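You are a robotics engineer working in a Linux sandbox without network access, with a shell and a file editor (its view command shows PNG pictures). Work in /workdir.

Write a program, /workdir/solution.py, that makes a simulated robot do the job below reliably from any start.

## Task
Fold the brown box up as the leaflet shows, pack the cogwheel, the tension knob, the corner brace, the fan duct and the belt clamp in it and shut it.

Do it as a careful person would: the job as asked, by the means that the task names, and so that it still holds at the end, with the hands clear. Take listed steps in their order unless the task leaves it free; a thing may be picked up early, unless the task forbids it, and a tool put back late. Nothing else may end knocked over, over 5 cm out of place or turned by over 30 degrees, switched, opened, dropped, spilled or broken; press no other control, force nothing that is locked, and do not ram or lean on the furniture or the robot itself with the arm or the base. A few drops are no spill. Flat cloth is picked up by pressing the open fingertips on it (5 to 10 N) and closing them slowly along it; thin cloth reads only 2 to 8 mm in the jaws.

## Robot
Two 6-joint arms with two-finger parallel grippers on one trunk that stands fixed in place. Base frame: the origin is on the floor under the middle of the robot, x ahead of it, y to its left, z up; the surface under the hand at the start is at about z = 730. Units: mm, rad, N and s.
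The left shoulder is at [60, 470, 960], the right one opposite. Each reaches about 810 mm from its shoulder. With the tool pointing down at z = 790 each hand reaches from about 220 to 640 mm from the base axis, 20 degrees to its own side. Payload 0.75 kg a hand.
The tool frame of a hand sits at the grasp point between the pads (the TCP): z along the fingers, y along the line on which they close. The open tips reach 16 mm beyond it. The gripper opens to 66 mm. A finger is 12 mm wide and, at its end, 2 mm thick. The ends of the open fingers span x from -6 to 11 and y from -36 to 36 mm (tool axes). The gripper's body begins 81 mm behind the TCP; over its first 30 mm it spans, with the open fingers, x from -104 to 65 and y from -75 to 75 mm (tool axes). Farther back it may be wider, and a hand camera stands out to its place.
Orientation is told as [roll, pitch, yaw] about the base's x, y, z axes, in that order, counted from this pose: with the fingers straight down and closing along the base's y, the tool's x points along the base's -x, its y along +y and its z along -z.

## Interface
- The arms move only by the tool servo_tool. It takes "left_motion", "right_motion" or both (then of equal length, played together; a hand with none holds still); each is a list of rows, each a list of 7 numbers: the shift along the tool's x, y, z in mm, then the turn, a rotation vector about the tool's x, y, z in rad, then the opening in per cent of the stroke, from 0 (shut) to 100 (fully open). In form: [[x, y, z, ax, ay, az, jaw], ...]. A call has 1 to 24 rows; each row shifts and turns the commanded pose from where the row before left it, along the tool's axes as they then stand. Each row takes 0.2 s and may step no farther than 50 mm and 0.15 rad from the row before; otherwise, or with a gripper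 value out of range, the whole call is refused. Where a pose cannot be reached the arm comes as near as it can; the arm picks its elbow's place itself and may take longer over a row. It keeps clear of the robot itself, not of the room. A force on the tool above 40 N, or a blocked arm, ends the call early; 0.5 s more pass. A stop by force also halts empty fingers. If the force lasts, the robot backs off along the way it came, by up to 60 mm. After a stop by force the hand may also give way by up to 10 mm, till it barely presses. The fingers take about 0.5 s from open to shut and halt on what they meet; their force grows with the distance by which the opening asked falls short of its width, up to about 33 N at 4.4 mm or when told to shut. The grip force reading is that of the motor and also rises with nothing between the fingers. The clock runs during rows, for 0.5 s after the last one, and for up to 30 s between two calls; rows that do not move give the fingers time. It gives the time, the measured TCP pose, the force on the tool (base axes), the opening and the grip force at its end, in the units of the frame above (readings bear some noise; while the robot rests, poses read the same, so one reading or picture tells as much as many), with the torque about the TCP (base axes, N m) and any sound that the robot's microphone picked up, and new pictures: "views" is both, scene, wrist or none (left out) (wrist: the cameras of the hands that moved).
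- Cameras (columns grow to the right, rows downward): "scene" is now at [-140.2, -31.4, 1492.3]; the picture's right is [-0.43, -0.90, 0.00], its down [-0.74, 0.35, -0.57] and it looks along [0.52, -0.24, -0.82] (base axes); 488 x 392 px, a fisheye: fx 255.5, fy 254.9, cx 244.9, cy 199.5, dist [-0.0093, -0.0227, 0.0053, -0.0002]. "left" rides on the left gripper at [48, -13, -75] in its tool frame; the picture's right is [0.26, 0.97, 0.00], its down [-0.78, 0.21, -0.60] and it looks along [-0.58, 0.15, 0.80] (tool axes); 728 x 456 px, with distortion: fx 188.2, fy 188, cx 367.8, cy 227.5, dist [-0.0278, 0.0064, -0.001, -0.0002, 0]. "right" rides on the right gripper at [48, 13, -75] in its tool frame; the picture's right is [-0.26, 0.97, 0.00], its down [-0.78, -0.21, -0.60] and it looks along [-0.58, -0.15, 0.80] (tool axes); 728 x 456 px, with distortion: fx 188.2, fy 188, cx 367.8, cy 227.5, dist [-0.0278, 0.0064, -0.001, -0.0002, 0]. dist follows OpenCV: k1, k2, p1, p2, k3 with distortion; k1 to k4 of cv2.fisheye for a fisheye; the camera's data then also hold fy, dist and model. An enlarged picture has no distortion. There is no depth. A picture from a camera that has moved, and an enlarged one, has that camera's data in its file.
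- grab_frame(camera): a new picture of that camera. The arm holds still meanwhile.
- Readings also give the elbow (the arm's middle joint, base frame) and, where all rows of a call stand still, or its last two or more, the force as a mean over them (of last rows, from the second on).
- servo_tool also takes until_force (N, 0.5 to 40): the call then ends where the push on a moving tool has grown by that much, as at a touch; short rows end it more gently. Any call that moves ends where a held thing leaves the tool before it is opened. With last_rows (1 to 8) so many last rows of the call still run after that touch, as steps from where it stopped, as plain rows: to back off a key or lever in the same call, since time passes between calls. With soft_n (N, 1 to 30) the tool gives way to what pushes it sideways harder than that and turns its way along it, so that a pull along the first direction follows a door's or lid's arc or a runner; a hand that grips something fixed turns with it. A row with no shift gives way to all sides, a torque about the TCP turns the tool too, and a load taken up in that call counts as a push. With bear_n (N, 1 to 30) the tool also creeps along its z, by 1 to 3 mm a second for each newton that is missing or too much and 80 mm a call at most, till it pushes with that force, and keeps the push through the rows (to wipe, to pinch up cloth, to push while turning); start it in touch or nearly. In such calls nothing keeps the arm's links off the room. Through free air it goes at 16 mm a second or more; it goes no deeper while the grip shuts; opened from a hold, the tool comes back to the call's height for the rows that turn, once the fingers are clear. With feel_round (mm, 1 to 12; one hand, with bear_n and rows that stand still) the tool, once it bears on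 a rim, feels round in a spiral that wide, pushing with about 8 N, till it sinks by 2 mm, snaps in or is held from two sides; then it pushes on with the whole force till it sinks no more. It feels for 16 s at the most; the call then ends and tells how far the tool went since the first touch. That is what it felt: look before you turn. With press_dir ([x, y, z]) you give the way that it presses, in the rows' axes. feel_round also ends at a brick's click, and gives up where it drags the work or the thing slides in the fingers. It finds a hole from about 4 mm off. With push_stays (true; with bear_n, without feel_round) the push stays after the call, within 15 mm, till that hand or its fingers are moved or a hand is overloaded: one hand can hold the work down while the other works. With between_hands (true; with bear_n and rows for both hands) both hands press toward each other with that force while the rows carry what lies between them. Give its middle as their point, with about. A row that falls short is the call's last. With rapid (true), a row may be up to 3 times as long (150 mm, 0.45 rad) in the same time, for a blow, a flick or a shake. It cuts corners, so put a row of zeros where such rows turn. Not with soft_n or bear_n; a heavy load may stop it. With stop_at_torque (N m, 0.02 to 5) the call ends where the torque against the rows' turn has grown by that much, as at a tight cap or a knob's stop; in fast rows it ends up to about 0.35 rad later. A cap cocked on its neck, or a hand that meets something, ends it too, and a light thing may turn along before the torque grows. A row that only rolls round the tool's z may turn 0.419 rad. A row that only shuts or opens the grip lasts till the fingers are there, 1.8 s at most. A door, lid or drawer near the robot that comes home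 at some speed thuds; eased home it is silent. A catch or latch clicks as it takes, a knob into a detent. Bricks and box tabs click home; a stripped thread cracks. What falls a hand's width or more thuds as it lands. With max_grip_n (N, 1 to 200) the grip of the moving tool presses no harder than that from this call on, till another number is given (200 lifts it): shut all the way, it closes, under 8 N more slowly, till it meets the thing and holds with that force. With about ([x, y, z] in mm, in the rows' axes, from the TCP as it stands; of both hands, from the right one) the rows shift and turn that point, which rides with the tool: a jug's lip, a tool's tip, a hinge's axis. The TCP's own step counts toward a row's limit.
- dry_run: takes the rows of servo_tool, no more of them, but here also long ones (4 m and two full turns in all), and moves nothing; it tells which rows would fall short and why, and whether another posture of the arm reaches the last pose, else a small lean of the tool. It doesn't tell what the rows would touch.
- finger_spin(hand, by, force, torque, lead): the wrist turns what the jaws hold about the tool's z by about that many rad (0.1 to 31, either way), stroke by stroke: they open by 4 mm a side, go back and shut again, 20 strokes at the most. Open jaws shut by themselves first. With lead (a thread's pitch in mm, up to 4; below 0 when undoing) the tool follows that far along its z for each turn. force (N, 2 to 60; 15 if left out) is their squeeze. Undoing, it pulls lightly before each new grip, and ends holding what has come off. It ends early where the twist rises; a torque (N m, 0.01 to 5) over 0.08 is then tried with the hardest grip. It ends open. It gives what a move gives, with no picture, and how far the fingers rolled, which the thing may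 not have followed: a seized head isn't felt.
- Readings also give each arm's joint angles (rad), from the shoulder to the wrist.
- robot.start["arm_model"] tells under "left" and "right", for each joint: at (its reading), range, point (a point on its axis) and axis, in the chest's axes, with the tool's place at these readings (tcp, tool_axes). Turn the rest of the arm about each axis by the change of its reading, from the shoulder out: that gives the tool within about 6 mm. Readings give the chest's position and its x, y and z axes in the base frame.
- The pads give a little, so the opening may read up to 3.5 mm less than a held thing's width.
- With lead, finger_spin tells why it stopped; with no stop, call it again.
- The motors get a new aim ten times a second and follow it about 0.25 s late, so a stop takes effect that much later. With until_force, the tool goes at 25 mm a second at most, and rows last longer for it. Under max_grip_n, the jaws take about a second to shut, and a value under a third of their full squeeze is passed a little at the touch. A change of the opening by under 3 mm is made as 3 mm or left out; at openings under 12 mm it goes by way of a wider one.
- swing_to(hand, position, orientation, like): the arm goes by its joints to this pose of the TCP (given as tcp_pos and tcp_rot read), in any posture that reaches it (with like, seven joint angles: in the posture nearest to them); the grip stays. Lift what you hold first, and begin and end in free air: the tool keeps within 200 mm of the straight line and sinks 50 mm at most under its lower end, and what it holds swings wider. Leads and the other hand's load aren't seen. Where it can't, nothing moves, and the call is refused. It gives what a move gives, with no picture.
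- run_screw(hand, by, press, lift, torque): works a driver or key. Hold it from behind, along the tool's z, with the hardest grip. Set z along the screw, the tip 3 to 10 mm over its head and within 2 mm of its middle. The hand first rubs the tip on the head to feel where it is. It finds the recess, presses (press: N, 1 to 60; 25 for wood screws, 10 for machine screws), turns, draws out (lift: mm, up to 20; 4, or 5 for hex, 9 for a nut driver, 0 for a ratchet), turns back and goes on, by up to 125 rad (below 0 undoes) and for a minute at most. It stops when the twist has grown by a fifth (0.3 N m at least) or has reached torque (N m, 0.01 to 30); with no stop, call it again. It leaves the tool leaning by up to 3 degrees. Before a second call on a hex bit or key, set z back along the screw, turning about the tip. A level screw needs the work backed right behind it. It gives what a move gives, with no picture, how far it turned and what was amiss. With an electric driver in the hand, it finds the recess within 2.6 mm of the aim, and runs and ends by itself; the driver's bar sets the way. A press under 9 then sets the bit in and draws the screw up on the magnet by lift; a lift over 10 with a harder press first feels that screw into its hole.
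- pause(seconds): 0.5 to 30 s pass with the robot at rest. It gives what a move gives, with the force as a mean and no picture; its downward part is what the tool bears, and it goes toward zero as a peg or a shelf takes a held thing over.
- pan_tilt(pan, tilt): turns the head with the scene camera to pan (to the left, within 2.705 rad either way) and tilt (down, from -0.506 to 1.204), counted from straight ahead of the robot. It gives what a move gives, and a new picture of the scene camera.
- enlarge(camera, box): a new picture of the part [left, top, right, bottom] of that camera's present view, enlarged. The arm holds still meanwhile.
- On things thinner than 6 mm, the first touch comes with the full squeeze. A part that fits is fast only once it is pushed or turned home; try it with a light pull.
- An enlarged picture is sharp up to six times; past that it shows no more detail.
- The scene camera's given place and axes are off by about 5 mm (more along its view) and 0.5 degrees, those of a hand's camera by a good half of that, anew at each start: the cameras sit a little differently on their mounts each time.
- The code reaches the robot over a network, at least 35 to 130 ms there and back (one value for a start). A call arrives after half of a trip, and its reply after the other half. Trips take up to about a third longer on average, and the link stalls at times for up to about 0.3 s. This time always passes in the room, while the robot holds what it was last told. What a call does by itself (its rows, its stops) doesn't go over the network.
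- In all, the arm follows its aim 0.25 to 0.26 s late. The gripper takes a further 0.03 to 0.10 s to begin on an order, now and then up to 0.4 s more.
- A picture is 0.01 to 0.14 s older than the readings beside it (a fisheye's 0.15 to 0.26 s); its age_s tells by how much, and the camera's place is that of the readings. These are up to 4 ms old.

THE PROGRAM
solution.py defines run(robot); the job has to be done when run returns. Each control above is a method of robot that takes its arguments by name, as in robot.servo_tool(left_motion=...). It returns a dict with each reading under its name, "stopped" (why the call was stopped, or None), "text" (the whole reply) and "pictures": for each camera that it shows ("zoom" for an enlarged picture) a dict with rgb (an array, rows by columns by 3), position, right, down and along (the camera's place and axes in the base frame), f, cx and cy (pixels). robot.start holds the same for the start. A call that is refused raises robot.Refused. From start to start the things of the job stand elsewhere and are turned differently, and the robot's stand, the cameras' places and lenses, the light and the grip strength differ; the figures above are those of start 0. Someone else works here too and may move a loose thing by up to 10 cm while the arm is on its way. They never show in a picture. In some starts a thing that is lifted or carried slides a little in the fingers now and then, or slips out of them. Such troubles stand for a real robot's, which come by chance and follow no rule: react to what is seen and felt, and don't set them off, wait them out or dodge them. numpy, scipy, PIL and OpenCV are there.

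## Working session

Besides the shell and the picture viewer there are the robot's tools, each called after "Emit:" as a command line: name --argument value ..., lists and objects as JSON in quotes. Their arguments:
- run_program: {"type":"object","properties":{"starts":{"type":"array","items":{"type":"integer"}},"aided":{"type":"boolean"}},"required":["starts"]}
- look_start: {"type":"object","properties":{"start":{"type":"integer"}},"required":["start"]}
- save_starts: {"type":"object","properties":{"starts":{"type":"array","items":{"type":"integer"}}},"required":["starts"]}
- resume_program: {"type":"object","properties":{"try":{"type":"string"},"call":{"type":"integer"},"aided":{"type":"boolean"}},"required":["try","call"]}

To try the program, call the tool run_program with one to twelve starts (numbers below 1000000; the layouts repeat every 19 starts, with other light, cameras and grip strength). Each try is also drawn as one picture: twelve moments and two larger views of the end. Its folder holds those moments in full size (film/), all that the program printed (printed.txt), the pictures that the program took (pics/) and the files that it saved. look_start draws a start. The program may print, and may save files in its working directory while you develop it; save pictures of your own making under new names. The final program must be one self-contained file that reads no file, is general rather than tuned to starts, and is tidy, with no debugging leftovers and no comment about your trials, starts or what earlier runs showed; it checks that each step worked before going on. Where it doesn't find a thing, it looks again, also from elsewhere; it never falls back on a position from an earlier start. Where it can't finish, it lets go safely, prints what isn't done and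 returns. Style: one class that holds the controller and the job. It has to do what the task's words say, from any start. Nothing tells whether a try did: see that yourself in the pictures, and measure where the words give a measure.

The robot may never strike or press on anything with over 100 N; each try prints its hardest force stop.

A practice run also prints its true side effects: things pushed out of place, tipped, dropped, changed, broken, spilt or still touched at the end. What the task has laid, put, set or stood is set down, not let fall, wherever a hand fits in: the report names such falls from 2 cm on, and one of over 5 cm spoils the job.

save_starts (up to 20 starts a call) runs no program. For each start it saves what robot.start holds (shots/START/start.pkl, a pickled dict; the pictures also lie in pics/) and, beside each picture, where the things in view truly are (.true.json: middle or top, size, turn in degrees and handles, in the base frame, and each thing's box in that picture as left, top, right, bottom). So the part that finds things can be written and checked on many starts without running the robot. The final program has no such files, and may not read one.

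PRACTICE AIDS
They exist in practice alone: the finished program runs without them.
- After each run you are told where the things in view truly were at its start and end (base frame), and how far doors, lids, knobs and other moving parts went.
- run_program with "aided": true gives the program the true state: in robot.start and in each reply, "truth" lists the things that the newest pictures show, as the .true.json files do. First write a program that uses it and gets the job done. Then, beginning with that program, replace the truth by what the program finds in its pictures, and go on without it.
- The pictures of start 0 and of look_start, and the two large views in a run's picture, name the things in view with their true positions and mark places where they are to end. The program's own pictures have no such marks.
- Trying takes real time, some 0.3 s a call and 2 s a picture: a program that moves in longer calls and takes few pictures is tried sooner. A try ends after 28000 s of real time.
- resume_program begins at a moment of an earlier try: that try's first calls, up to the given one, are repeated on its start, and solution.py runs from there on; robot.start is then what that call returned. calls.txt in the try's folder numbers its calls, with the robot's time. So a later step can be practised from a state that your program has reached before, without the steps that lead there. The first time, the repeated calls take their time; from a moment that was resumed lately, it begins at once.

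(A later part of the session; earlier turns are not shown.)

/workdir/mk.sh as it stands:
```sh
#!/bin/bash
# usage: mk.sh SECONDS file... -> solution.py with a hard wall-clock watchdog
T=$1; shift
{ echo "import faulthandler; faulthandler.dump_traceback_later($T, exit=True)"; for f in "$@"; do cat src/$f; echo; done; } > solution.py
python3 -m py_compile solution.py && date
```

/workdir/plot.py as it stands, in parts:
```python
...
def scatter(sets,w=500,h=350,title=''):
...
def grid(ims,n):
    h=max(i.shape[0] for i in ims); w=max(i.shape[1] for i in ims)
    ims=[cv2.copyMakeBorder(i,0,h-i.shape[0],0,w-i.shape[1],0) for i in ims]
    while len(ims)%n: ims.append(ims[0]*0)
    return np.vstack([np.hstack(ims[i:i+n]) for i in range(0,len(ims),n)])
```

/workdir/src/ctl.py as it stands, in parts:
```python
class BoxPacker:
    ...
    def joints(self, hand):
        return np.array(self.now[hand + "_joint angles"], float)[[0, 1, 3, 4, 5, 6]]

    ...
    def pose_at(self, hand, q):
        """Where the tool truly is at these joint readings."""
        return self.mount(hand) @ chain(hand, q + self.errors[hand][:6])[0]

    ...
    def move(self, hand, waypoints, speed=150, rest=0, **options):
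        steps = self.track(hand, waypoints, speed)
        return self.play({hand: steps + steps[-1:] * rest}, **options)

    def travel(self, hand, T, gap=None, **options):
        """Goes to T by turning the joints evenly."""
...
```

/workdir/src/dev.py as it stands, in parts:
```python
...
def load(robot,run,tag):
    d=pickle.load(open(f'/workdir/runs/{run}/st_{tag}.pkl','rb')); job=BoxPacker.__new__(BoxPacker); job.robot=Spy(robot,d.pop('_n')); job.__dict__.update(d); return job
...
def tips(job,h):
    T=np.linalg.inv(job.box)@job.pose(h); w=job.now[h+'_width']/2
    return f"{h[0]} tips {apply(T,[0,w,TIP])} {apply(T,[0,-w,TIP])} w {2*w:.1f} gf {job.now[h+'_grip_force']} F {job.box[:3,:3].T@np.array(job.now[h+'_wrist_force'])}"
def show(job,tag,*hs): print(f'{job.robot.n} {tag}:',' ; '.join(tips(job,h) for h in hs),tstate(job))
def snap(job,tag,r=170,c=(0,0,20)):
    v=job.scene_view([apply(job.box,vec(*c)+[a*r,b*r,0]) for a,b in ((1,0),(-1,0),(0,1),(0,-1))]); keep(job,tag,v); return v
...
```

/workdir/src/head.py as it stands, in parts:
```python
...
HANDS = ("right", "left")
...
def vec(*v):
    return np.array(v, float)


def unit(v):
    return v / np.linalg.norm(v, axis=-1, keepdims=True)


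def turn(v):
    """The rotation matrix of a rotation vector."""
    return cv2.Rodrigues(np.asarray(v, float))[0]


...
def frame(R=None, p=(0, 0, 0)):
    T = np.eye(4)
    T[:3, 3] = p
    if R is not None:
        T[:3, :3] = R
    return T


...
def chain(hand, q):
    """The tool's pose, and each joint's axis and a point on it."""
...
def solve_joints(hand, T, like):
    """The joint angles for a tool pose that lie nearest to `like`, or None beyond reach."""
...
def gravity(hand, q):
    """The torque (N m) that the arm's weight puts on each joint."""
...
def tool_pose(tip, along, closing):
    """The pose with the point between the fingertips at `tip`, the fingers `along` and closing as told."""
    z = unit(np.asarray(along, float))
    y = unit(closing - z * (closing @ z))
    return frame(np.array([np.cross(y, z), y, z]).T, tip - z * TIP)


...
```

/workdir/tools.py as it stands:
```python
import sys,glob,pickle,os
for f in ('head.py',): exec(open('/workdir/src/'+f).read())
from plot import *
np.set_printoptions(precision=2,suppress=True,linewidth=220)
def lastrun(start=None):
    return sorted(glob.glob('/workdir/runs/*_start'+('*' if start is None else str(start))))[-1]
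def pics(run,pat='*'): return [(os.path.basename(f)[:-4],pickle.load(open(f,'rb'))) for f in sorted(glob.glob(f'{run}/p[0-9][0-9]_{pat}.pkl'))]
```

View /workdir/start0/pics/000_scene.png

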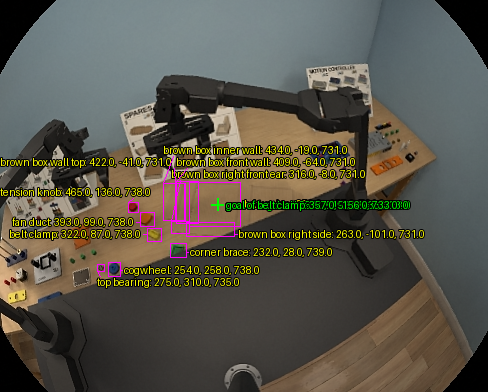

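```bash
cd /workdir && ls v runs/007_start18 runs/002_start0 runs/002_start0/pics runs/003_start0/pics; cat runs/007_start18/printed.txt | head -40; python3 -c "
import json
d=json.load(open('shots/18/pics/000_scene.true.json')) if 0 else None
"; ls shots/18 shots/18/*
```

```text
runs/002_start0:
calls.txt
film
film.png
pics
printed.txt
solution.py

runs/002_start0/pics:
000_left.json
000_left.png
000_right.json
000_right.png
000_scene.json
000_scene.png
002_scene.json
002_scene.png
003_zoom.json
003_zoom.png
004_zoom.json
004_zoom.png
006_right.json
006_right.png
007_zoom.json
007_zoom.png

runs/003_start0/pics:
000_left.json
000_left.png
000_right.json
000_right.png
000_scene.json
000_scene.png
002_scene.json
002_scene.png
003_zoom.json
003_zoom.png
004_zoom.json
004_zoom.png
006_right.json
006_right.png
008_right.json
008_right.png
009_zoom.json
009_zoom.png
010_zoom.json
010_zoom.png
011_zoom.json
011_zoom.png
012_zoom.json
012_zoom.png
013_zoom.json
013_zoom.png
014_zoom.json
014_zoom.png

runs/007_start18:
calls.txt
film
film.png
p01_g0.pkl
p01_g0.png
p02_gz0.pkl
p02_gz0.png
p03_g1.pkl
p03_g1.png
p04_gz1.pkl
p04_gz1.png
p05_own1.pkl
p05_own1.png
p06_g2.pkl
p06_g2.png
p07_gz2.pkl
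p07_gz2.png
p08_own2.pkl
p08_own2.png
p09_g3.pkl
p09_g3.png
p10_gz3.pkl
p10_gz3.png
p11_g4.pkl
p11_g4.png
p12_gz4.pkl
p12_gz4.png
pics
printed.txt
solution.py
st_cal.pkl

v:
a.png
b.png
m1.png
m2.png
cpu 5.834371246 box [ 403.7 -145.9  730. ] [  0.    0.  -10.6] {'name': 'brown box', 'centre': [404.0, -144.0, 731.0], 'size': [173.0, 163.0, 3.0], 'yaw': 170.0, 'tilt': 0, 'foot_top_z': [730.0, 733.0]}
{'right': array([ 0.013, -0.004, -0.005, -0.047,  0.024, -0.003,  3.709, -0.937, -4.896, -0.003, -0.004,  0.   ,  2.308,  1.85 ,  0.351, -0.001,  0.004,  0.001]), 'left': array([-0.006,  0.003, -0.001,  0.011,  0.008, -0.02 , -3.031,  0.779,  3.835, -0.01 ,  0.001,  0.001, -0.008, -0.288, -0.398,  0.   , -0.001,  0.001])} 14 [0.259 2.491 1.42  1.513 0.756 2.594 1.678 1.617 1.196 1.462 2.789 0.894 2.469 1.343 1.964]
[saved cal at call 22, t=53.3]
shots/18/start.pkl

shots/18:
pics
start.pkl

shots/18/pics:
000_left.json
000_left.png
000_left.true.json
000_right.json
000_right.png
000_right.true.json
000_scene.json
000_scene.png
000_scene.true.json
```

```bash
cd /workdir && python3 -c "
from tools import *
ims=[cv2.imread(f'runs/003_start0/pics/{n:03d}_zoom.png') for n in (3,4,9,10,11,12,13,14)]
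print([i.shape for i in ims])
cv2.imwrite('v/a.png',grid([cv2.resize(i,None,fx=0.7,fy=0.7) for i in ims],3))
"; cat shots/18/pics/000_scene.true.json | python3 -c "
import json,sys
d=json.load(sys.stdin)
for t in (d if isinstance(d,list) else d.values()): print(t)
"
```

```text
[(488, 488, 3), (488, 488, 3), (453, 728, 3), (453, 728, 3), (453, 728, 3), (453, 728, 3), (453, 728, 3), (453, 728, 3)]
0.0
[{'name': 'brown box', 'centre': [404.0, -144.0, 731.0], 'size': [173.0, 163.0, 3.0], 'yaw': 170.0, 'tilt': 0, 'foot_top_z': [730.0, 733.0], 'box': [319, 157, 374, 214]}, {'name': 'cogwheel', 'centre': [613.0, 172.0, 738.0], 'size': [41.0, 41.0, 17.0], 'yaw': -156.0, 'tilt': 0, 'foot_top_z': [730.0, 747.0], 'box': [280, 113, 291, 122]}, {'name': 'brown box inside', 'top': [404.0, -146.0, 733.0], 'size': [146.0, 126.0], 'yaw': 170.0}, {'name': 'tension knob', 'centre': [462.0, 131.0, 738.0], 'size': [34.0, 34.0, 17.0], 'yaw': 95.0, 'tilt': 0, 'foot_top_z': [730.0, 747.0], 'box': [279, 141, 288, 150]}, {'name': 'corner brace', 'centre': [564.0, 105.0, 739.0], 'size': [40.0, 40.0, 18.0], 'yaw': -170.0, 'tilt': 0, 'foot_top_z': [730.0, 748.0], 'box': [292, 123, 304, 135]}, {'name': 'fan duct', 'centre': [473.0, 245.0, 738.0], 'size': [38.0, 40.0, 17.0], 'yaw': 7.0, 'tilt': 0, 'foot_top_z': [730.0, 747.0], 'box': [251, 128, 263, 140]}, {'name': 'belt clamp', 'centre': [398.0, 122.0, 738.0], 'size': [42.0, 24.0, 17.0], 'yaw': 79.0, 'tilt': 0, 'foot_top_z': [730.0, 747.0], 'box': [274, 153, 287, 164]}, {'name': 'brown box right side', 'centre': [297.0, -125.0, 731.0], 'moves': 'turns', 'axis': [0.18, 0.98, 0.0], 'pivot': [319.0, -129.0, 731.0], 'now': -0.0, 'shut_open': [90.0, 0.0], 'box': [315, 190, 359, 224]}, {'name': 'top bearing', 'centre': [375.0, 360.0, 735.0], 'size': [22.0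, 22.0, 11.0], 'yaw': -90.0, 'tilt': 0, 'foot_top_z': [730.0, 741.0]}, {'name': 'bed spacer', 'centre': [440.0, 375.0, 738.0], 'size': [16.0, 16.0, 16.0], 'yaw': -90.0, 'tilt': 0, 'foot_top_z': [730.0, 746.0]}, {'name': 'hand knob', 'centre': [315.0, 360.0, 739.0], 'size': [28.0, 28.0, 18.0], 'yaw': -90.0, 'tilt': 0, 'foot_top_z': [730.0, 748.0], 'box': [207, 150, 215, 159]}, {'name': 'brown box right front ear', 'centre': [316.0, -20.0, 731.0], 'handles': [[324.0, 1.0, 731.0]], 'moves': 'turns', 'axis': [0.98, -0.18, 0.0], 'pivot': [310.0, -48.0, 731.0], 'now': -0.0, 'shut_open': [90.0, 0.0], 'box': [301, 183, 320, 200]}, {'name': 'brown box front wall', 'centre': [423.0, -42.0, 731.0], 'moves': 'turns', 'axis': [0.98, -0.18, 0.0], 'pivot': [419.0, -64.0, 731.0], 'now': -0.0, 'shut_open': [90.0, 0.0], 'box': [308, 151, 339, 191]}, {'name': 'brown box right back ear', 'centre': [278.0, -227.0, 731.0], 'handles': [[279.0, -246.0, 731.0]], 'moves': 'turns', 'axis': [-0.98, 0.18, 0.0], 'pivot': [282.0, -202.0, 731.0], 'now': 0.0, 'shut_open': [90.0, 0.0], 'box': [354, 214, 370, 229]}, {'name': 'brown box wall top', 'centre': [427.0, -16.0, 731.0], 'moves': 'turns', 'axis': [0.98, -0.18, 0.0], 'pivot': [427.0, -20.0, 731.0], 'now': -0.0, 'shut_open': [90.0, 0.0], 'box': [307, 151, 328, 183]}, {'name': 'brown box back wall', 'centre': [386.0, -247.0, 731.0], 'moves': 'turns', 'axis': [-0.98, 0.18, 0.0], 'pivot': [390.0, -225.0, 731.0], 'now': -0.0, 'shut_open': [90.0, 0.0], 'box': [358, 179, 383, 220]}]
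```

View /workdir/v/a.png

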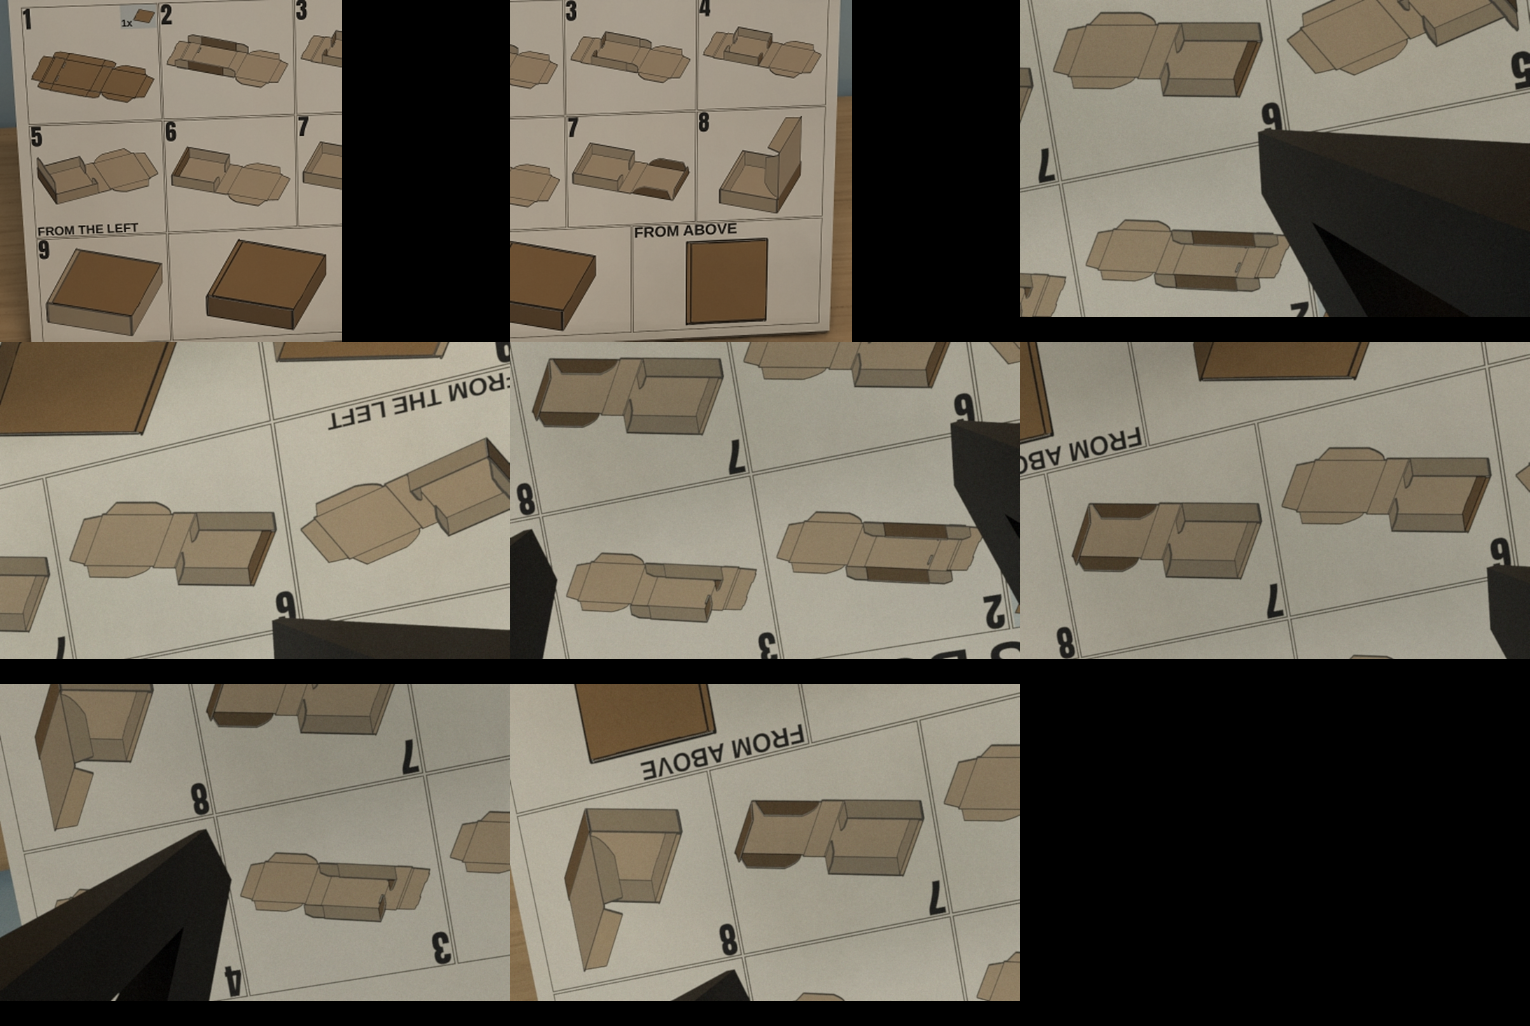

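```bash
cd /workdir && cat >> src/dev.py <<'EOF'
def two_tips(job,a,b,lean=0.0,flip=1):
    """pose+gap with the pads' tips at a and b (box frame)"""
    a,b=vec(*a),vec(*b); c=unit(b-a); down=unit(-Z+c*c[2]); down=turn(c*lean)@down
    return job.box@tool_pose((a+b)/2,down,c*flip), float(np.linalg.norm(b-a))
EOF
cat > src/x2.py <<'EOF'
def run(robot):
    job=load(robot,'007_start18','cal'); h='right'
    V=dict(views='scene')
    # touch the table with shut fingers
    P=lambda x,y,z: job.box@tool_pose(vec(x,y,z),-Z,X)
    job.travel(h,P(-150,0,60),0)
    for z in (10,4,0,-3,-6,-9,20):
        job.move(h,[(P(-150,0,z),0)],speed=40,rest=2); print(z,tips(job,h))
    # one-handed lift of the near side
    xi=-70
    job.move(h,[two_tips(job,(-135.5,0,20),(xi,0,23))],rest=2)
    job.move(h,[two_tips(job,(-135.5,0,-6),(xi,0,-3))],speed=40,rest=2,**V); show(job,'down',h)
    job.move(h,[two_tips(job,(-128,0,-6),(xi,0,-3))],speed=15,rest=2,**V); show(job,'squeeze',h)
    snap(job,'sq',r=90,c=(-90,0,20))
    for a in (5,10,20,30,40):
        r=np.radians(a); L=41.5
        job.move(h,[two_tips(job,(-86.5-L*np.cos(r),0,-6+L*np.sin(r)*1.08),(xi,0,-3))],speed=15,rest=1,**V); show(job,f'a{a}',h)
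    snap(job,'up',r=90,c=(-90,0,20))
    T=job.pose_at(h,job.aim[h])
    job.move(h,[(T,66)],rest=2,**V); show(job,'open',h)
    job.move(h,[(frame(p=(0,0,80))@T,66)],rest=2,**V); show(job,'away',h)
EOF
./mk.sh 900 head.py ctl.py see.py dev.py x2.py
```

```text
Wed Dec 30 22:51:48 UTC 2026
```

Emit:
resume_program --try "007_start18" --call 22 --aided true

```text
start 18: the program ran to its end; ended at 83 s after 20 calls; force stops 0; side effects: none; picture: runs/008_start18/film.png
truly, at the start (base frame, mm): brown box middle [404.0, -144.0, 731.0], turned 170.0 degrees; cogwheel middle [613.0, 172.0, 738.0], turned -156.0 degrees; brown box inside top [404.0, -146.0, 733.0], turned 170.0 degrees; tension knob middle [462.0, 131.0, 738.0], turned 95.0 degrees; corner brace middle [564.0, 105.0, 739.0], turned -170.0 degrees; fan duct middle [473.0, 245.0, 738.0], turned 7.0 degrees; belt clamp middle [398.0, 122.0, 738.0], turned 79.0 degrees; brown box right side middle [297.0, -125.0, 731.0], turned to -0.0 degrees (shut 90.0, open 0.0); top bearing middle [375.0, 360.0, 735.0], turned -90.0 degrees; bed spacer middle [440.0, 375.0, 738.0], turned -90.0 degrees; hand knob middle [315.0, 360.0, 739.0], turned -90.0 degrees; brown box right front ear middle [316.0, -20.0, 731.0], turned to -0.0 degrees (shut 90.0, open 0.0); brown box front wall middle [423.0, -42.0, 731.0], turned to -0.0 degrees (shut 90.0, open 0.0); brown box right back ear middle [278.0, -227.0, 731.0], turned to 0.0 degrees (shut 90.0, open 0.0); brown box wall top middle [427.0, -16.0, 731.0], turned to -0.0 degrees (shut 90.0, open 0.0); brown box back wall middle [386.0, -247.0, 731.0], turned to -0.0 degrees (shut 90.0, open 0.0)
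truly, at the end (base frame, mm): brown box middle [408.0, -142.0, 732.0], turned 169.0 degrees; cogwheel middle [613.0, 172.0, 738.0], turned -156.0 degrees; brown box inside top [408.0, -143.0, 733.0], turned 169.0 degrees; tension knob middle [462.0, 131.0, 738.0], turned 95.0 degrees; corner brace middle [564.0, 105.0, 739.0], turned -170.0 degrees; fan duct middle [473.0, 245.0, 738.0], turned 7.0 degrees; belt clamp middle [398.0, 122.0, 738.0], turned 79.0 degrees; brown box right side middle [301.0, -121.0, 732.0], turned to 0.9 degrees (shut 90.0, open 0.0); brown box right back ear middle [282.0, -223.0, 732.0], turned to 0.0 degrees (shut 90.0, open 0.0); brown box right front ear middle [321.0, -17.0, 732.0], turned to 0.0 degrees (shut 90.0, open 0.0); brown box back wall middle [389.0, -244.0, 731.0], turned to -0.0 degrees (shut 90.0, open 0.0); brown box front wall middle [427.0, -39.0, 732.0], turned to 0.1 degrees (shut 90.0, open 0.0); brown box wall top middle [432.0, -14.0, 732.0], turned to -0.0 degrees (shut 90.0, open 0.0); brown box inner wall middle [437.0, 11.0, 732.0], turned to -0.0 degrees (shut 90.0, open 0.0); brown box left side middle [515.0, -162.0, 732.0], turned to 0.0 degrees (shut 90.0, open 0.0); brown box right lid wing middle [272.0, -326.0, 732.0], turned to 0.0 degrees (shut 90.0, open 0.0)
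truly, parts that move: brown box right side turns from 90 (shut) to 0 (open) degrees: -0 at the start, -0 to 4.6 on the way, 0.9 at the end; brown box right front ear turns from 90 (shut) to 0 (open) degrees: -0 at the start, -0 to -0 on the way, 0 at the end; brown box front wall turns from 90 (shut) to 0 (open) degrees: -0 at the start, -0 to 0.1 on the way, 0.1 at the end; brown box right back ear turns from 90 (shut) to 0 (open) degrees: 0 at the start, 0 to 0 on the way, 0 at the end; brown box wall top turns from 90 (shut) to 0 (open) degrees: -0 at the start, -0 to -0 on the way, -0 at the end; brown box back wall turns from 90 (shut) to 0 (open) degrees: -0 at the start, -0 to -0 on the way, -0 at the end; brown box lid flap turns from 90 (shut) to 0 (open) degrees: 0 at the start, 0 to 0 on the way, 0 at the end; brown box lid turns from 90 (shut) to 0 (open) degrees: -0 at the start, -0 to -0 on the way, -0 at the end
10 r tips [-151.1   -0.5    9.7] [-151.1   -0.5    9.7] w 0.0 gf 16.5 F [0.4 1.9 4.5]
4 r tips [-151.3   -1.1    3.3] [-151.3   -1.1    3.3] w 0.0 gf 16.8 F [ 0.4 -0.3  4.2]
0 r tips [-151.5   -1.5    0.5] [-151.5   -1.5    0.5] w 0.0 gf 16.5 F [-0.5 -2.3 14.3]
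-3 r tips [-151.5   -1.5    0.5] [-151.5   -1.5    0.5] w 0.0 gf 16.6 F [-2.5 -7.6 18.6]
-6 r tips [-151.4   -1.6    0.5] [-151.4   -1.6    0.5] w 0.0 gf 16.9 F [ -5.2 -12.4  25.3]
-9 r tips [-151.4   -1.6    0.5] [-151.4   -1.6    0.5] w 0.0 gf 16.7 F [ -7.6 -23.3  30.5]
20 r tips [-151.1   -0.4   20.9] [-151.1   -0.4   20.9] w 0.0 gf 17.1 F [ 3.4  8.5 -6.6]
32 down: r tips [-69.2   1.4   3.9] [-133.9    2.2    0.8] w 64.8 gf 0.0 F [ -5.1 -11.5  14.8] box [406.0, -143.0, 731.0] -11.0 tilt 0 | 
33 squeeze: r tips [-70.2   2.7   3.5] [-129.3    2.6    0.4] w 59.2 gf 2.8 F [ -8.9 -14.7  17.2] box [405.0, -142.0, 731.0] -10.0 tilt 0 | 
35 a5: r tips [-69.3   3.6   4. ] [-128.1    3.7    4.6] w 58.8 gf 2.4 F [ -8.2 -12.4  13.1] box [406.0, -141.0, 731.0] -11.0 tilt 0 | side-=5
36 a10: r tips [-70.2   4.1   4.1] [-127.4    4.     8.6] w 57.4 gf 0.2 F [ -6.9 -11.   11. ] box [406.0, -141.0, 731.0] -11.0 tilt 0 | side-=1
37 a20: r tips [-69.4   3.9   3.9] [-125.2    3.9   15.9] w 57.0 gf 0.0 F [ -8.3 -11.3  13.2] box [407.0, -141.0, 731.0] -11.0 tilt 0 | side-=1
38 a30: r tips [-70.1   3.9   4.1] [-123.2    3.7   23.5] w 56.6 gf 0.1 F [-7.6 -8.8 11.7] box [407.0, -141.0, 731.0] -11.0 tilt 0 | side-=1
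39 a40: r tips [-70.4   3.8   4.1] [-118.     3.4   29.4] w 54.0 gf 0.1 F [-8.6 -7.4 12. ] box [406.0, -141.0, 731.0] -11.0 tilt 0 | side-=1
41 open: r tips [-68.4   4.4   4.5] [-124.2    4.2   34.9] w 63.6 gf 0.0 F [-10.7 -10.2  15.8] box [408.0, -141.0, 731.0] -11.0 tilt 0 | side-=1
42 away: r tips [-66.1  -0.4  75.1] [-124.3   -0.4  106.1] w 65.9 gf 0.1 F [-2.  -2.5 -7.3] box [408.0, -142.0, 732.0] -11.0 tilt 0 | side-=1
```

```bash
cd /workdir && cat > vw.py <<'EOF'
from tools import *
run=lastrun() if len(sys.argv)<2 or sys.argv[1]=='-' else sorted(glob.glob('/workdir/runs/'+sys.argv[1]+'*'))[-1]
pat=sys.argv[2] if len(sys.argv)>2 else '*'
n=int(sys.argv[3]) if len(sys.argv)>3 else 3
sc=float(sys.argv[4]) if len(sys.argv)>4 else 1
ims=[]
for f in sorted(glob.glob(f'{run}/p[0-9]*_{pat}.png')):
    im=cv2.imread(f); im=np.clip(im*(130/max(im.mean(),1)) ,0,255).astype(np.uint8) if im.mean()<110 else im
    im=cv2.resize(im,None,fx=sc,fy=sc,interpolation=cv2.INTER_AREA)
    cv2.putText(im,os.path.basename(f)[:-4],(4,16),0,0.55,(0,255,255),2); ims.append(im)
cv2.imwrite('v/a.png',grid(ims,min(n,len(ims)))); print(run,len(ims))
EOF
python3 vw.py
```

```text
/workdir/runs/008_start18 2
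```

View /workdir/v/a.png

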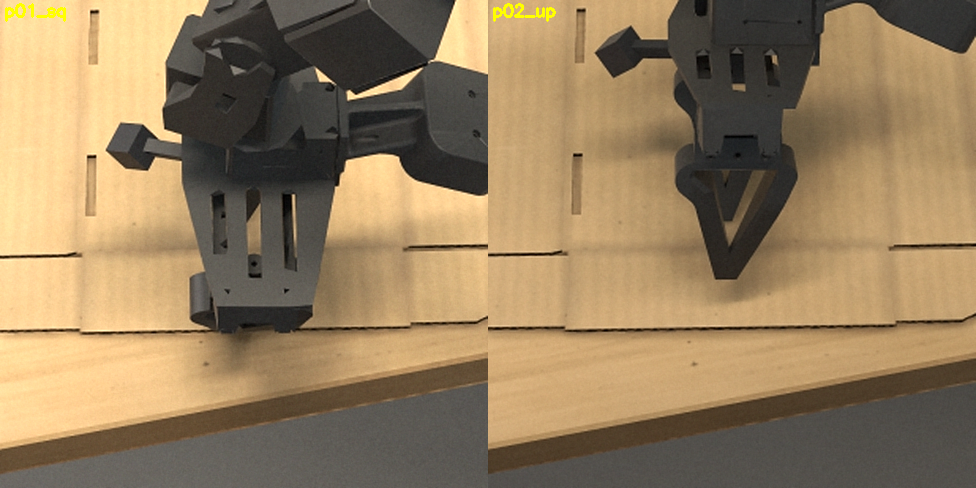

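```bash
cd /workdir && cat src/e2.py; python3 -c "
import pickle
d=pickle.load(open('runs/006_start18/cal.pkl','rb'))
print(type(d), len(d))
print(d.keys() if isinstance(d,dict) else [ (type(x)) for x in d[:2]])
x=d[0] if not isinstance(d,dict) else list(d.values())[0]
print({k:(v if not isinstance(v,dict) else '...') for k,v in x.items()} if isinstance(x,dict) else str(x)[:1500])
"; cat a2.py
```

```text
def run(robot):
    log=[]; rng=np.random.default_rng(1)
    T={t['name']:t for t in robot.start['truth']}
    c=np.array(T['brown box']['centre'])
    cmd={}
    def swing(h,p,R):
        q=ik(h,p,R); r=robot.swing_to(hand=h,position=[float(x) for x in p],orientation=[float(x) for x in R2rpy(R)],like=q7(q)); cmd[h]=(np.array(p,float),R,q); rec(h,r,'swing',[q]); return r
    def rec(h,r,tag,qs):
        log.append(dict(h=h,tag=tag,qc=np.array(qs),q=q6(r,h),p=r[h+'_tcp_pos'],rot=r[h+'_tcp_rot'],F=r[h+'_wrist_force'],M=r[h+'_ft_torque'],t=r['clock'],stopped=r['stopped'],pics=r.get('pictures')))
    def goq(h,q,n,views='none',rest=1):
        p0,Ra,q0=cmd[h]; rows=[]; qs=[q0]
        for i in range(1,n+1):
            qi=q0+(q-q0)*i/n; p,R=fk(h,qi); rows.append([*(Ra.T@(p-p0)),*logR(Ra.T@R),100]); p0,Ra=p,R; qs.append(qi)
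        rows+=[[0,0,0,0,0,0,100]]*rest; qs+=[q]*rest
        r=robot.servo_tool(**{h+'_motion':[[float(x) for x in w] for w in rows]},views=views); cmd[h]=(p0,Ra,q); rec(h,r,'go',qs); return r
    def steps(h,q):
        p0,Ra,q0=cmd[h]; P=[fk(h,q0+(q-q0)*i/10) for i in range(11)]
        return int(np.ceil(max(max(np.linalg.norm(a[0]-b[0])/40,np.linalg.norm(logR(a[1].T@b[1]))/0.12) for a,b in zip(P,P[1:]))*10+0.01))
    swing('right',[330,-450,1050],R0); swing('left',[330,400,1050],R0)
    r=robot.pan_tilt(pan=-0.3,tilt=0.95); rec('right',r,'scene',[cmd['right'][2]])
    r=robot.enlarge(camera='scene',box=[170,130,330,290]); log.append(dict(tag='zoom',pics=r['pictures']))
    for h in ('right','left'):
        s=SGN[h]; k=0
        swing(h,[c[0],c[1]-s*60,950],tool(s*0.9,0.3 if h=='right' else 0.7,0))
        for attempt in range(2000):
            if k>=22: break
            p=c+[rng.uniform(-100,70),rng.uniform(-100,100) if h=='right' else rng.uniform(0,150),rng.uniform(70,190)]
            R=tool(s*rng.uniform(0.3,1.7),rng.uniform(0,0.8),rng.uniform(-1.6,1.6))
            q=ik(h,p,R)
            if not ok(q,0.1) or q[4]<0.3: continue
            n=steps(h,q)
            q0=cmd[h][2]
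            if n>22 or min(fk(h,q0+(q-q0)*i/10)[0][2] for i in range(11))<785: continue
            goq(h,q,n,views='wrist'); k+=1
            for j in range(3):
                dq=rng.normal(size=6)*[0.01,0.04,0.02][j]
                qq=cmd[h][2]+dq
                if ok(qq) and fk(h,qq)[0][2]>790: goq(h,qq,steps(h,qq)+int(rng.integers(0,4)),rest=int(rng.integers(0,3)),views='wrist' if j==2 and k%3==0 else 'none')
        swing(h,[330,-450*s,1050],R0)
    pickle.dump(dict(log=log,truth=T),open('cal.pkl','wb'))
<class 'dict'> 2
dict_keys(['log', 'truth'])
[{'h': 'right', 'tag': 'swing', 'qc': array([[ 0.07393904, -0.29061804,  1.9097125 ,  0.        ,  1.52249819,
         0.07393904]]), 'q': array([ 0.079, -0.265,  1.906,  0.002,  1.517,  0.077]), 'p': [334.1, -448.2, 1044.1], 'rot': [0.0, 0.015, 0.002], 'F': [9.7, 2.0, 3.2], 'M': [0.09, -0.29, -0.02], 't': 1.7, 'stopped': None, 'pics': {}}, {'h': 'left', 'tag': 'swing', 'qc': array([[ 0.2536741 , -0.26365324,  1.8849797 ,  0.        ,  1.5202662 ,
         0.2536741 ]]), 'q': array([ 0.26 , -0.237,  1.883,  0.   ,  1.515,  0.262]), 'p': [333.2, 397.3, 1043.5], 'rot': [0.003, 0.017, 0.003], 'F': [9.3, -3.4, 3.6], 'M': [-0.13, -0.23, 0.05], 't': 3.1, 'stopped': None, 'pics': {}}, {'h': 'right', 'tag': 'scene', 'qc': array([[ 0.07393904, -0.29061804,  1.9097125 ,  0.        ,  1.52249819,
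         0.07393904]]), 'q': array([ 0.077, -0.267,  1.909,  0.002,  1.517,  0.075]), 'p': [333.1, -448.7, 1043.9], 'rot': [0.0, 0.017, 0.0], 'F': [8.2, 1.6, 2.2], 'M': [0.07, -0.21, -0.04], 't': 4.7, 'stopped': None, 'pics': {'scene': {'position': array([-135.5,  -22. , 1493.6]), 'right': array([-0.295 , -0.9555,  0.    ]), 'down': array([-0.7765,  0.2397, -0.5828]), 'along': array([ 0.5569, -0.1719, -0.8126]), 'f': 255.5, 'cx': 244.9, 'cy': 199.5, 'fy': 254.9, 'dist': array([-0.0093, -0.0227,  0.0053, -0.0002]), 'model': 'fisheye', 'age_s': 0.221, 'rgb': array([[[0, 0, 2],
        [3, 5, 4],
        [1, 3, 1],
        ...,
        [0, 0, 0],
        [2, 1, 2],
        [0, 0, 0]],

       [[0
import sys; sys.path.insert(0,'src')
from base import *
from plot import *
np.set_printoptions(precision=4)
L=pickle.load(open(f'runs/006_start5/cal.pkl','rb'))['log']
l=[e for e in L if e.get('h')=='left']
t=None
for i,e in enumerate(l[:40]):
    print(i,e['tag'],len(e['qc']),None if t is None else round(e['t']-t,1),e['qc'][-1],e['q']-e['qc'][-1]); t=e['t']
ims=[]
D={}
for run in ('006_start5','006_start18'):
    L=pickle.load(open(f'runs/{run}/cal.pkl','rb'))['log']
    for h in SGN:
        if run=='006_start5' and h=='left': continue
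        l=[e for e in L if e.get('h')==h and e['tag']=='go']
        D[run,h]=(np.array([e['qc'][-1] for e in l]),np.array([e['q'] for e in l]),np.array([e['qc'][-1]-e['qc'][0] for e in l]),h)
def lever(h,q):
    p,R,ax,pt=fk(h,q,True); W=pt[3]; E=pt[2]; S=pt[0]
    ms=[(0.8,(S+E)/2,1),(0.7,(E+W)/2,2),(0.9,W+R[:,2]*80,4)]
    g=np.zeros(6)
    for m,c,k in ms:
        for j in range(k+1): g[j]+=np.cross((c-pt[j])/1000,[0,0,-9.81*m])@ax[j]
    return g
for j in range(6):
    S=[]
    for qc,q,d,h in D.values():
        G=np.array([lever(h,x) for x in q]); m=np.abs(d[:,j])>0.04
        S.append((G[m,j] if j in(1,2,3,4) else d[m,j],(q-qc)[m,j]))
    ims.append(scatter(S,title=f'j{j} err vs gravity'))
cv2.imwrite('v/a.png',grid(ims,3))
```

```bash
cd /workdir && cat > a12.py <<'EOF'
from tools import *
S=[[] for _ in range(6)]
for run in ('006_start5','006_start18'):
    L=pickle.load(open(f'runs/{run}/cal.pkl','rb'))['log']
    for h in HANDS:
        if run=='006_start5' and h=='left': continue
        l=[e for e in L if e.get('h')==h and e['tag']=='go']
        D=[];TAU=[];G=[]
        for e in l:
            T,ax,at=chain(h,e['q']); J=np.c_[np.cross(ax,(T[:3,3]-at)/1000),ax]
            TAU.append(J@np.r_[e['F'],e['M']]); D.append(e['q']-e['qc'][-1]); G.append(gravity(h,e['q']))
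        D,TAU,G=map(np.array,(D,TAU,G))
        np.set_printoptions(precision=3)
        for j in range(6):
            A=np.c_[D[:,j],G[:,j],np.ones(len(D))]; c=np.linalg.lstsq(A,TAU[:,j],rcond=None)[0]
            print(run,h,j,c,np.std(TAU[:,j]-A@c).round(3),np.std(TAU[:,j]).round(3))
            S[j].append((D[:,j],TAU[:,j]))
cv2.imwrite('v/a.png',grid([scatter(s,title=f'j{j}') for j,s in enumerate(S)],3))
EOF
python3 a12.py
```

```text
006_start5 right 0 [44.102  0.     0.067] 0.38 0.406
006_start5 right 1 [47.506  0.397 -2.963] 1.192 1.453
006_start5 right 2 [280.35    0.735  -3.595] 1.216 2.956
006_start5 right 3 [ 9.56  -0.4    0.017] 0.19 0.198
006_start5 right 4 [-61.526  -0.915   0.161] 1.613 1.668
006_start5 right 5 [-0.566  0.    -0.002] 0.051 0.051
006_start18 right 0 [41.344  0.    -0.058] 0.557 0.569
006_start18 right 1 [52.271  0.425 -3.424] 1.197 1.496
006_start18 right 2 [301.852   1.099  -4.647] 1.422 2.962
006_start18 right 3 [ 4.199 -0.274  0.021] 0.244 0.246
006_start18 right 4 [-42.841   0.305   0.043] 1.617 1.629
006_start18 right 5 [-0.434  0.    -0.001] 0.048 0.049
006_start18 left 0 [37.432  0.     0.01 ] 0.609 0.62
006_start18 left 1 [30.767  0.564 -5.302] 1.756 1.871
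006_start18 left 2 [256.615   2.943 -11.553] 2.248 3.307
006_start18 left 3 [2.95  0.065 0.029] 0.18 0.181
006_start18 left 4 [-27.851   1.102  -0.191] 2.37 2.376
006_start18 left 5 [1.392 0.    0.   ] 0.053 0.054
```

View /workdir/v/a.png

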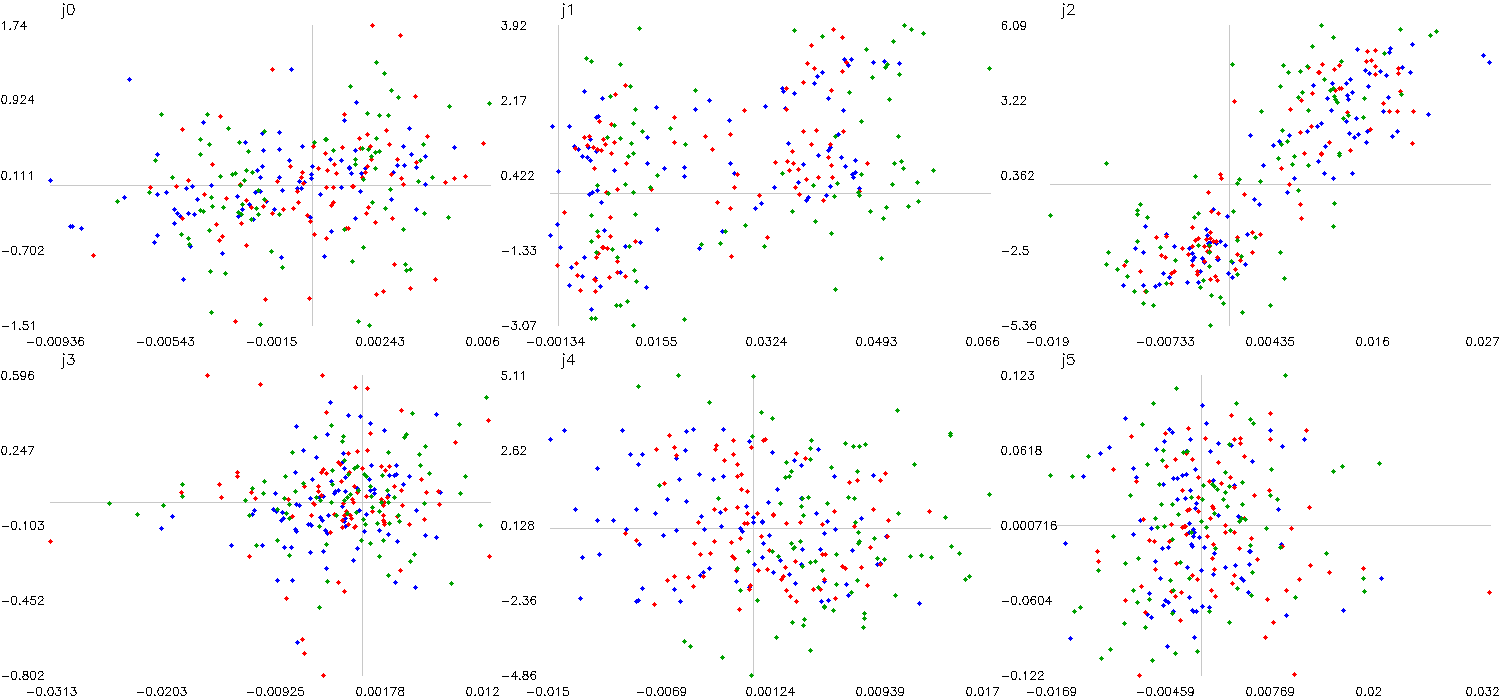

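```bash
cd /workdir && cat > src/x3.py <<'EOF'
def run(robot):
    job=load(robot,'007_start18','cal'); h='right'; log=[]
    V=dict(views='scene')
    def rec(tag): log.append(dict(tag=tag,qc=solve_joints(h,job.sent[h],job.aim[h]),q=job.joints(h),F=job.now[h+'_wrist_force'],M=job.now[h+'_ft_torque']))
    for tip,along in ((vec(-150,0,0),-Z),(vec(160,-150,0),vec(0.45,0.3,-1))):
        P=lambda d: job.box@tool_pose(tip+d,along,X)
        job.travel(h,P(vec(0,0,80)),0)
        for d in ((0,0,5),(0,0,-1),(0,0,-4),(0,0,-8),(4,0,-8),(8,0,-8),(0,0,-8),(-4,0,-8),(-8,0,-8),(0,0,-8),(0,4,-8),(0,8,-8),(0,0,-8),(0,-4,-8),(0,-8,-8),(0,0,-8),(0,0,-11),(0,0,80)):
            job.move(h,[(P(vec(*d)),0)],speed=40,rest=2); print(d,tips(job,h),job.now[h+'_ft_torque']); rec(d)
    pickle.dump(log,open('k.pkl','wb'))
    xi=-70
    job.travel(h,*two_tips(job,(-135.5,0,50),(xi,0,53)))
    job.move(h,[two_tips(job,(-135.5,0,10),(xi,0,13))],rest=2)
    job.move(h,[two_tips(job,(-135.5,0,-4),(xi,0,-1.5))],speed=40,rest=2,**V); show(job,'down',h)
    job.gap[h]=0
    job.move(h,[(two_tips(job,(-131.5,0,-4),(xi,0,-1.5))[0],0)],speed=15,rest=6,max_grip_n=8,**V); show(job,'squeeze',h)
    for a in (5,10,20,30,40,50):
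        r=np.radians(a); L=45
        job.move(h,[(two_tips(job,(-86.5-L*np.cos(r),0,-4+L*np.sin(r)*1.08),(xi,0,-3))[0],0)],speed=15,rest=1,**V); show(job,f'a{a}',h)
    snap(job,'up',r=90,c=(-90,0,20))
    T=job.pose_at(h,job.aim[h])
    job.move(h,[(T,66)],rest=2,**V); show(job,'open',h)
    job.move(h,[(frame(p=(0,0,80))@T,66)],rest=2,**V); show(job,'away',h)
EOF
./mk.sh 900 head.py ctl.py see.py dev.py x3.py
```

```text
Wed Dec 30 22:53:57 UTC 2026
```

Emit:
resume_program --try "007_start18" --call 22 --aided true

```text
start 18: the program ran to its end; ended at 131 s after 51 calls; force stops 1, the hardest at 40 N; side effects: none; picture: runs/009_start18/film.png
truly, at the start (base frame, mm): brown box middle [404.0, -144.0, 731.0], turned 170.0 degrees; cogwheel middle [613.0, 172.0, 738.0], turned -156.0 degrees; brown box inside top [404.0, -146.0, 733.0], turned 170.0 degrees; tension knob middle [462.0, 131.0, 738.0], turned 95.0 degrees; corner brace middle [564.0, 105.0, 739.0], turned -170.0 degrees; fan duct middle [473.0, 245.0, 738.0], turned 7.0 degrees; belt clamp middle [398.0, 122.0, 738.0], turned 79.0 degrees; brown box right side middle [297.0, -125.0, 731.0], turned to -0.0 degrees (shut 90.0, open 0.0); top bearing middle [375.0, 360.0, 735.0], turned -90.0 degrees; bed spacer middle [440.0, 375.0, 738.0], turned -90.0 degrees; hand knob middle [315.0, 360.0, 739.0], turned -90.0 degrees; brown box right front ear middle [316.0, -20.0, 731.0], turned to -0.0 degrees (shut 90.0, open 0.0); brown box front wall middle [423.0, -42.0, 731.0], turned to -0.0 degrees (shut 90.0, open 0.0); brown box right back ear middle [278.0, -227.0, 731.0], turned to 0.0 degrees (shut 90.0, open 0.0); brown box wall top middle [427.0, -16.0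, 731.0], turned to -0.0 degrees (shut 90.0, open 0.0); brown box back wall middle [386.0, -247.0, 731.0], turned to -0.0 degrees (shut 90.0, open 0.0)
truly, at the end (base frame, mm): brown box middle [420.0, -142.0, 732.0], turned 169.0 degrees; cogwheel middle [613.0, 172.0, 738.0], turned -156.0 degrees; brown box inside top [419.0, -143.0, 733.0], turned 169.0 degrees; tension knob middle [462.0, 131.0, 738.0], turned 95.0 degrees; corner brace middle [564.0, 105.0, 739.0], turned -170.0 degrees; fan duct middle [473.0, 245.0, 738.0], turned 7.0 degrees; belt clamp middle [398.0, 122.0, 738.0], turned 79.0 degrees; brown box right side middle [313.0, -121.0, 732.0], turned to 0.1 degrees (shut 90.0, open 0.0); brown box right back ear middle [294.0, -223.0, 732.0], turned to 0.0 degrees (shut 90.0, open 0.0); brown box right front ear middle [332.0, -16.0, 732.0], turned to 0.1 degrees (shut 90.0, open 0.0); brown box back wall middle [400.0, -244.0, 732.0], turned to -0.0 degrees (shut 90.0, open 0.0); brown box front wall middle [439.0, -39.0, 732.0], turned to 0.1 degrees (shut 90.0, open 0.0); brown box wall top middle [444.0, -14.0, 732.0], turned to 0.0 degrees (shut 90.0, open 0.0); brown box inner wall middle [449.0, 11.0, 732.0], turned to 0.0 degrees (shut 90.0, open 0.0); brown box right lid wing middle [284.0, -326.0, 732.0], turned to 0.0 degrees (shut 90.0, open 0.0); brown box left side middle [527.0, -162.0, 732.0], turned to 0.0 degrees (shut 90.0, open 0.0)
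truly, parts that move: brown box right side turns from 90 (shut) to 0 (open) degrees: -0 at the start, -0 to 0.1 on the way, 0.1 at the end; brown box right front ear turns from 90 (shut) to 0 (open) degrees: -0 at the start, -0 to 0.1 on the way, 0.1 at the end; brown box front wall turns from 90 (shut) to 0 (open) degrees: -0 at the start, -0 to 0.1 on the way, 0.1 at the end; brown box right back ear turns from 90 (shut) to 0 (open) degrees: 0 at the start, 0 to 0 on the way, 0 at the end; brown box wall top turns from 90 (shut) to 0 (open) degrees: -0 at the start, -0 to -0 on the way, 0 at the end; brown box back wall turns from 90 (shut) to 0 (open) degrees: -0 at the start, -0 to -0 on the way, -0 at the end; brown box lid flap turns from 90 (shut) to 0 (open) degrees: 0 at the start, 0 to 0 on the way, 0 at the end; brown box lid turns from 90 (shut) to 0 (open) degrees: -0 at the start, -0 to -0 on the way, -0 at the end
   3.7] w 0.0 gf 0.1 F [ 6.1  4.7 -4. ] [0.1, -0.14, -0.09]
   :: 58 ['stops so far: 1, the hardest at 40 N']
(0, 0, -8) r tips [ 171.6 -152.8    3.2] [ 171.6 -152.8    3.2] w 0.0 gf 0.2 F [-12.7  -8.2  16.6] [-0.12, 0.04, 0.06]
   :: 59 ['stops so far: 1, the hardest at 40 N']
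(0, 0, -11) r tips [ 172.  -151.6    3. ] [ 172.  -151.6    3. ] w 0.0 gf 0.3 F [-13.8  -9.9  21.8] [-0.07, 0.44, 0.14]
   :: 60 ['stops so far: 1, the hardest at 40 N']
(0, 0, 80) r tips [ 167.1 -146.    82.7] [ 167.1 -146.    82.7] w 0.0 gf 0.0 F [-3.5 -0.3 -7.5] [0.06, -0.25, -0.12]
   :: 61 ['stops so far: 1, the hardest at 40 N']
   :: 62 ['stops so far: 1, the hardest at 40 N']
   :: 63 ['stops so far: 1, the hardest at 40 N']
63 down: r tips [-65.5  -1.6   4.2] [-130.9   -2.3    2.1] w 65.5 gf 0.1 F [-5.  -9.9  7.5] box [405.0, -144.0, 731.0] -10.0 tilt 0 | 
   :: 64 ['stops so far: 1, the hardest at 40 N']
64 squeeze: r tips [-73.1   0.5   3.8] [-119.3   -0.1    2.2] w 46.2 gf 2.0 F [-6.2 -9.7  5.2] box [416.0, -144.0, 732.0] -11.0 tilt 0 | 
   :: 65 ['stops so far: 1, the hardest at 40 N']
65 a5: r tips [-79.6   0.6   3.7] [-107.4    0.2    5.3] w 27.8 gf 0.3 F [-4.  -8.1  4.9] box [418.0, -144.0, 732.0] -11.0 tilt 0 | 
   :: 66 ['stops so far: 1, the hardest at 40 N']
66 a10: r tips [-96.1  -1.8   4.3] [-96.1  -1.8   4.3] w 0.0 gf 11.1 F [-3.8 -7.2  3.4] box [414.0, -143.0, 732.0] -10.0 tilt 0 | 
   :: 67 ['stops so far: 1, the hardest at 40 N']
67 a20: r tips [-95.1  -1.7   7.8] [-95.1  -1.7   7.8] w 0.0 gf 11.1 F [ -7.8 -10.5   2.9] box [414.0, -143.0, 732.0] -10.0 tilt 0 | 
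   :: 68 ['stops so far: 1, the hardest at 40 N']
68 a30: r tips [-93.4  -1.3  12.1] [-93.4  -1.3  12.1] w 0.0 gf 10.4 F [-7.6 -9.9  3.1] box [414.0, -143.0, 732.0] -10.0 tilt 0 | 
   :: 69 ['stops so far: 1, the hardest at 40 N']
69 a40: r tips [-91.8  -2.   15.7] [-91.8  -2.   15.7] w 0.0 gf 10.8 F [-8.3 -9.6  3.2] box [414.0, -143.0, 732.0] -10.0 tilt 0 | 
   :: 70 ['stops so far: 1, the hardest at 40 N']
70 a50: r tips [-88.1  -0.8  18.6] [-88.1  -0.8  18.6] w 0.0 gf 10.3 F [-9.9 -9.9  4. ] box [414.0, -143.0, 732.0] -10.0 tilt 0 | 
   :: 72 ['stops so far: 1, the hardest at 40 N']
72 open: r tips [-68.    2.6   4.9] [-116.1    2.1   45.5] w 62.9 gf 0.1 F [-1.5 -0.7 13.6] box [419.0, -141.0, 731.0] -11.0 tilt 0 | 
   :: 73 ['stops so far: 1, the hardest at 40 N']
73 away: r tips [-62.4   0.6  77.5] [-113.5    0.7  119.1] w 65.9 gf 0.0 F [-1.4 -2.6 -5.9] box [420.0, -142.0, 732.0] -11.0 tilt 0 |
```

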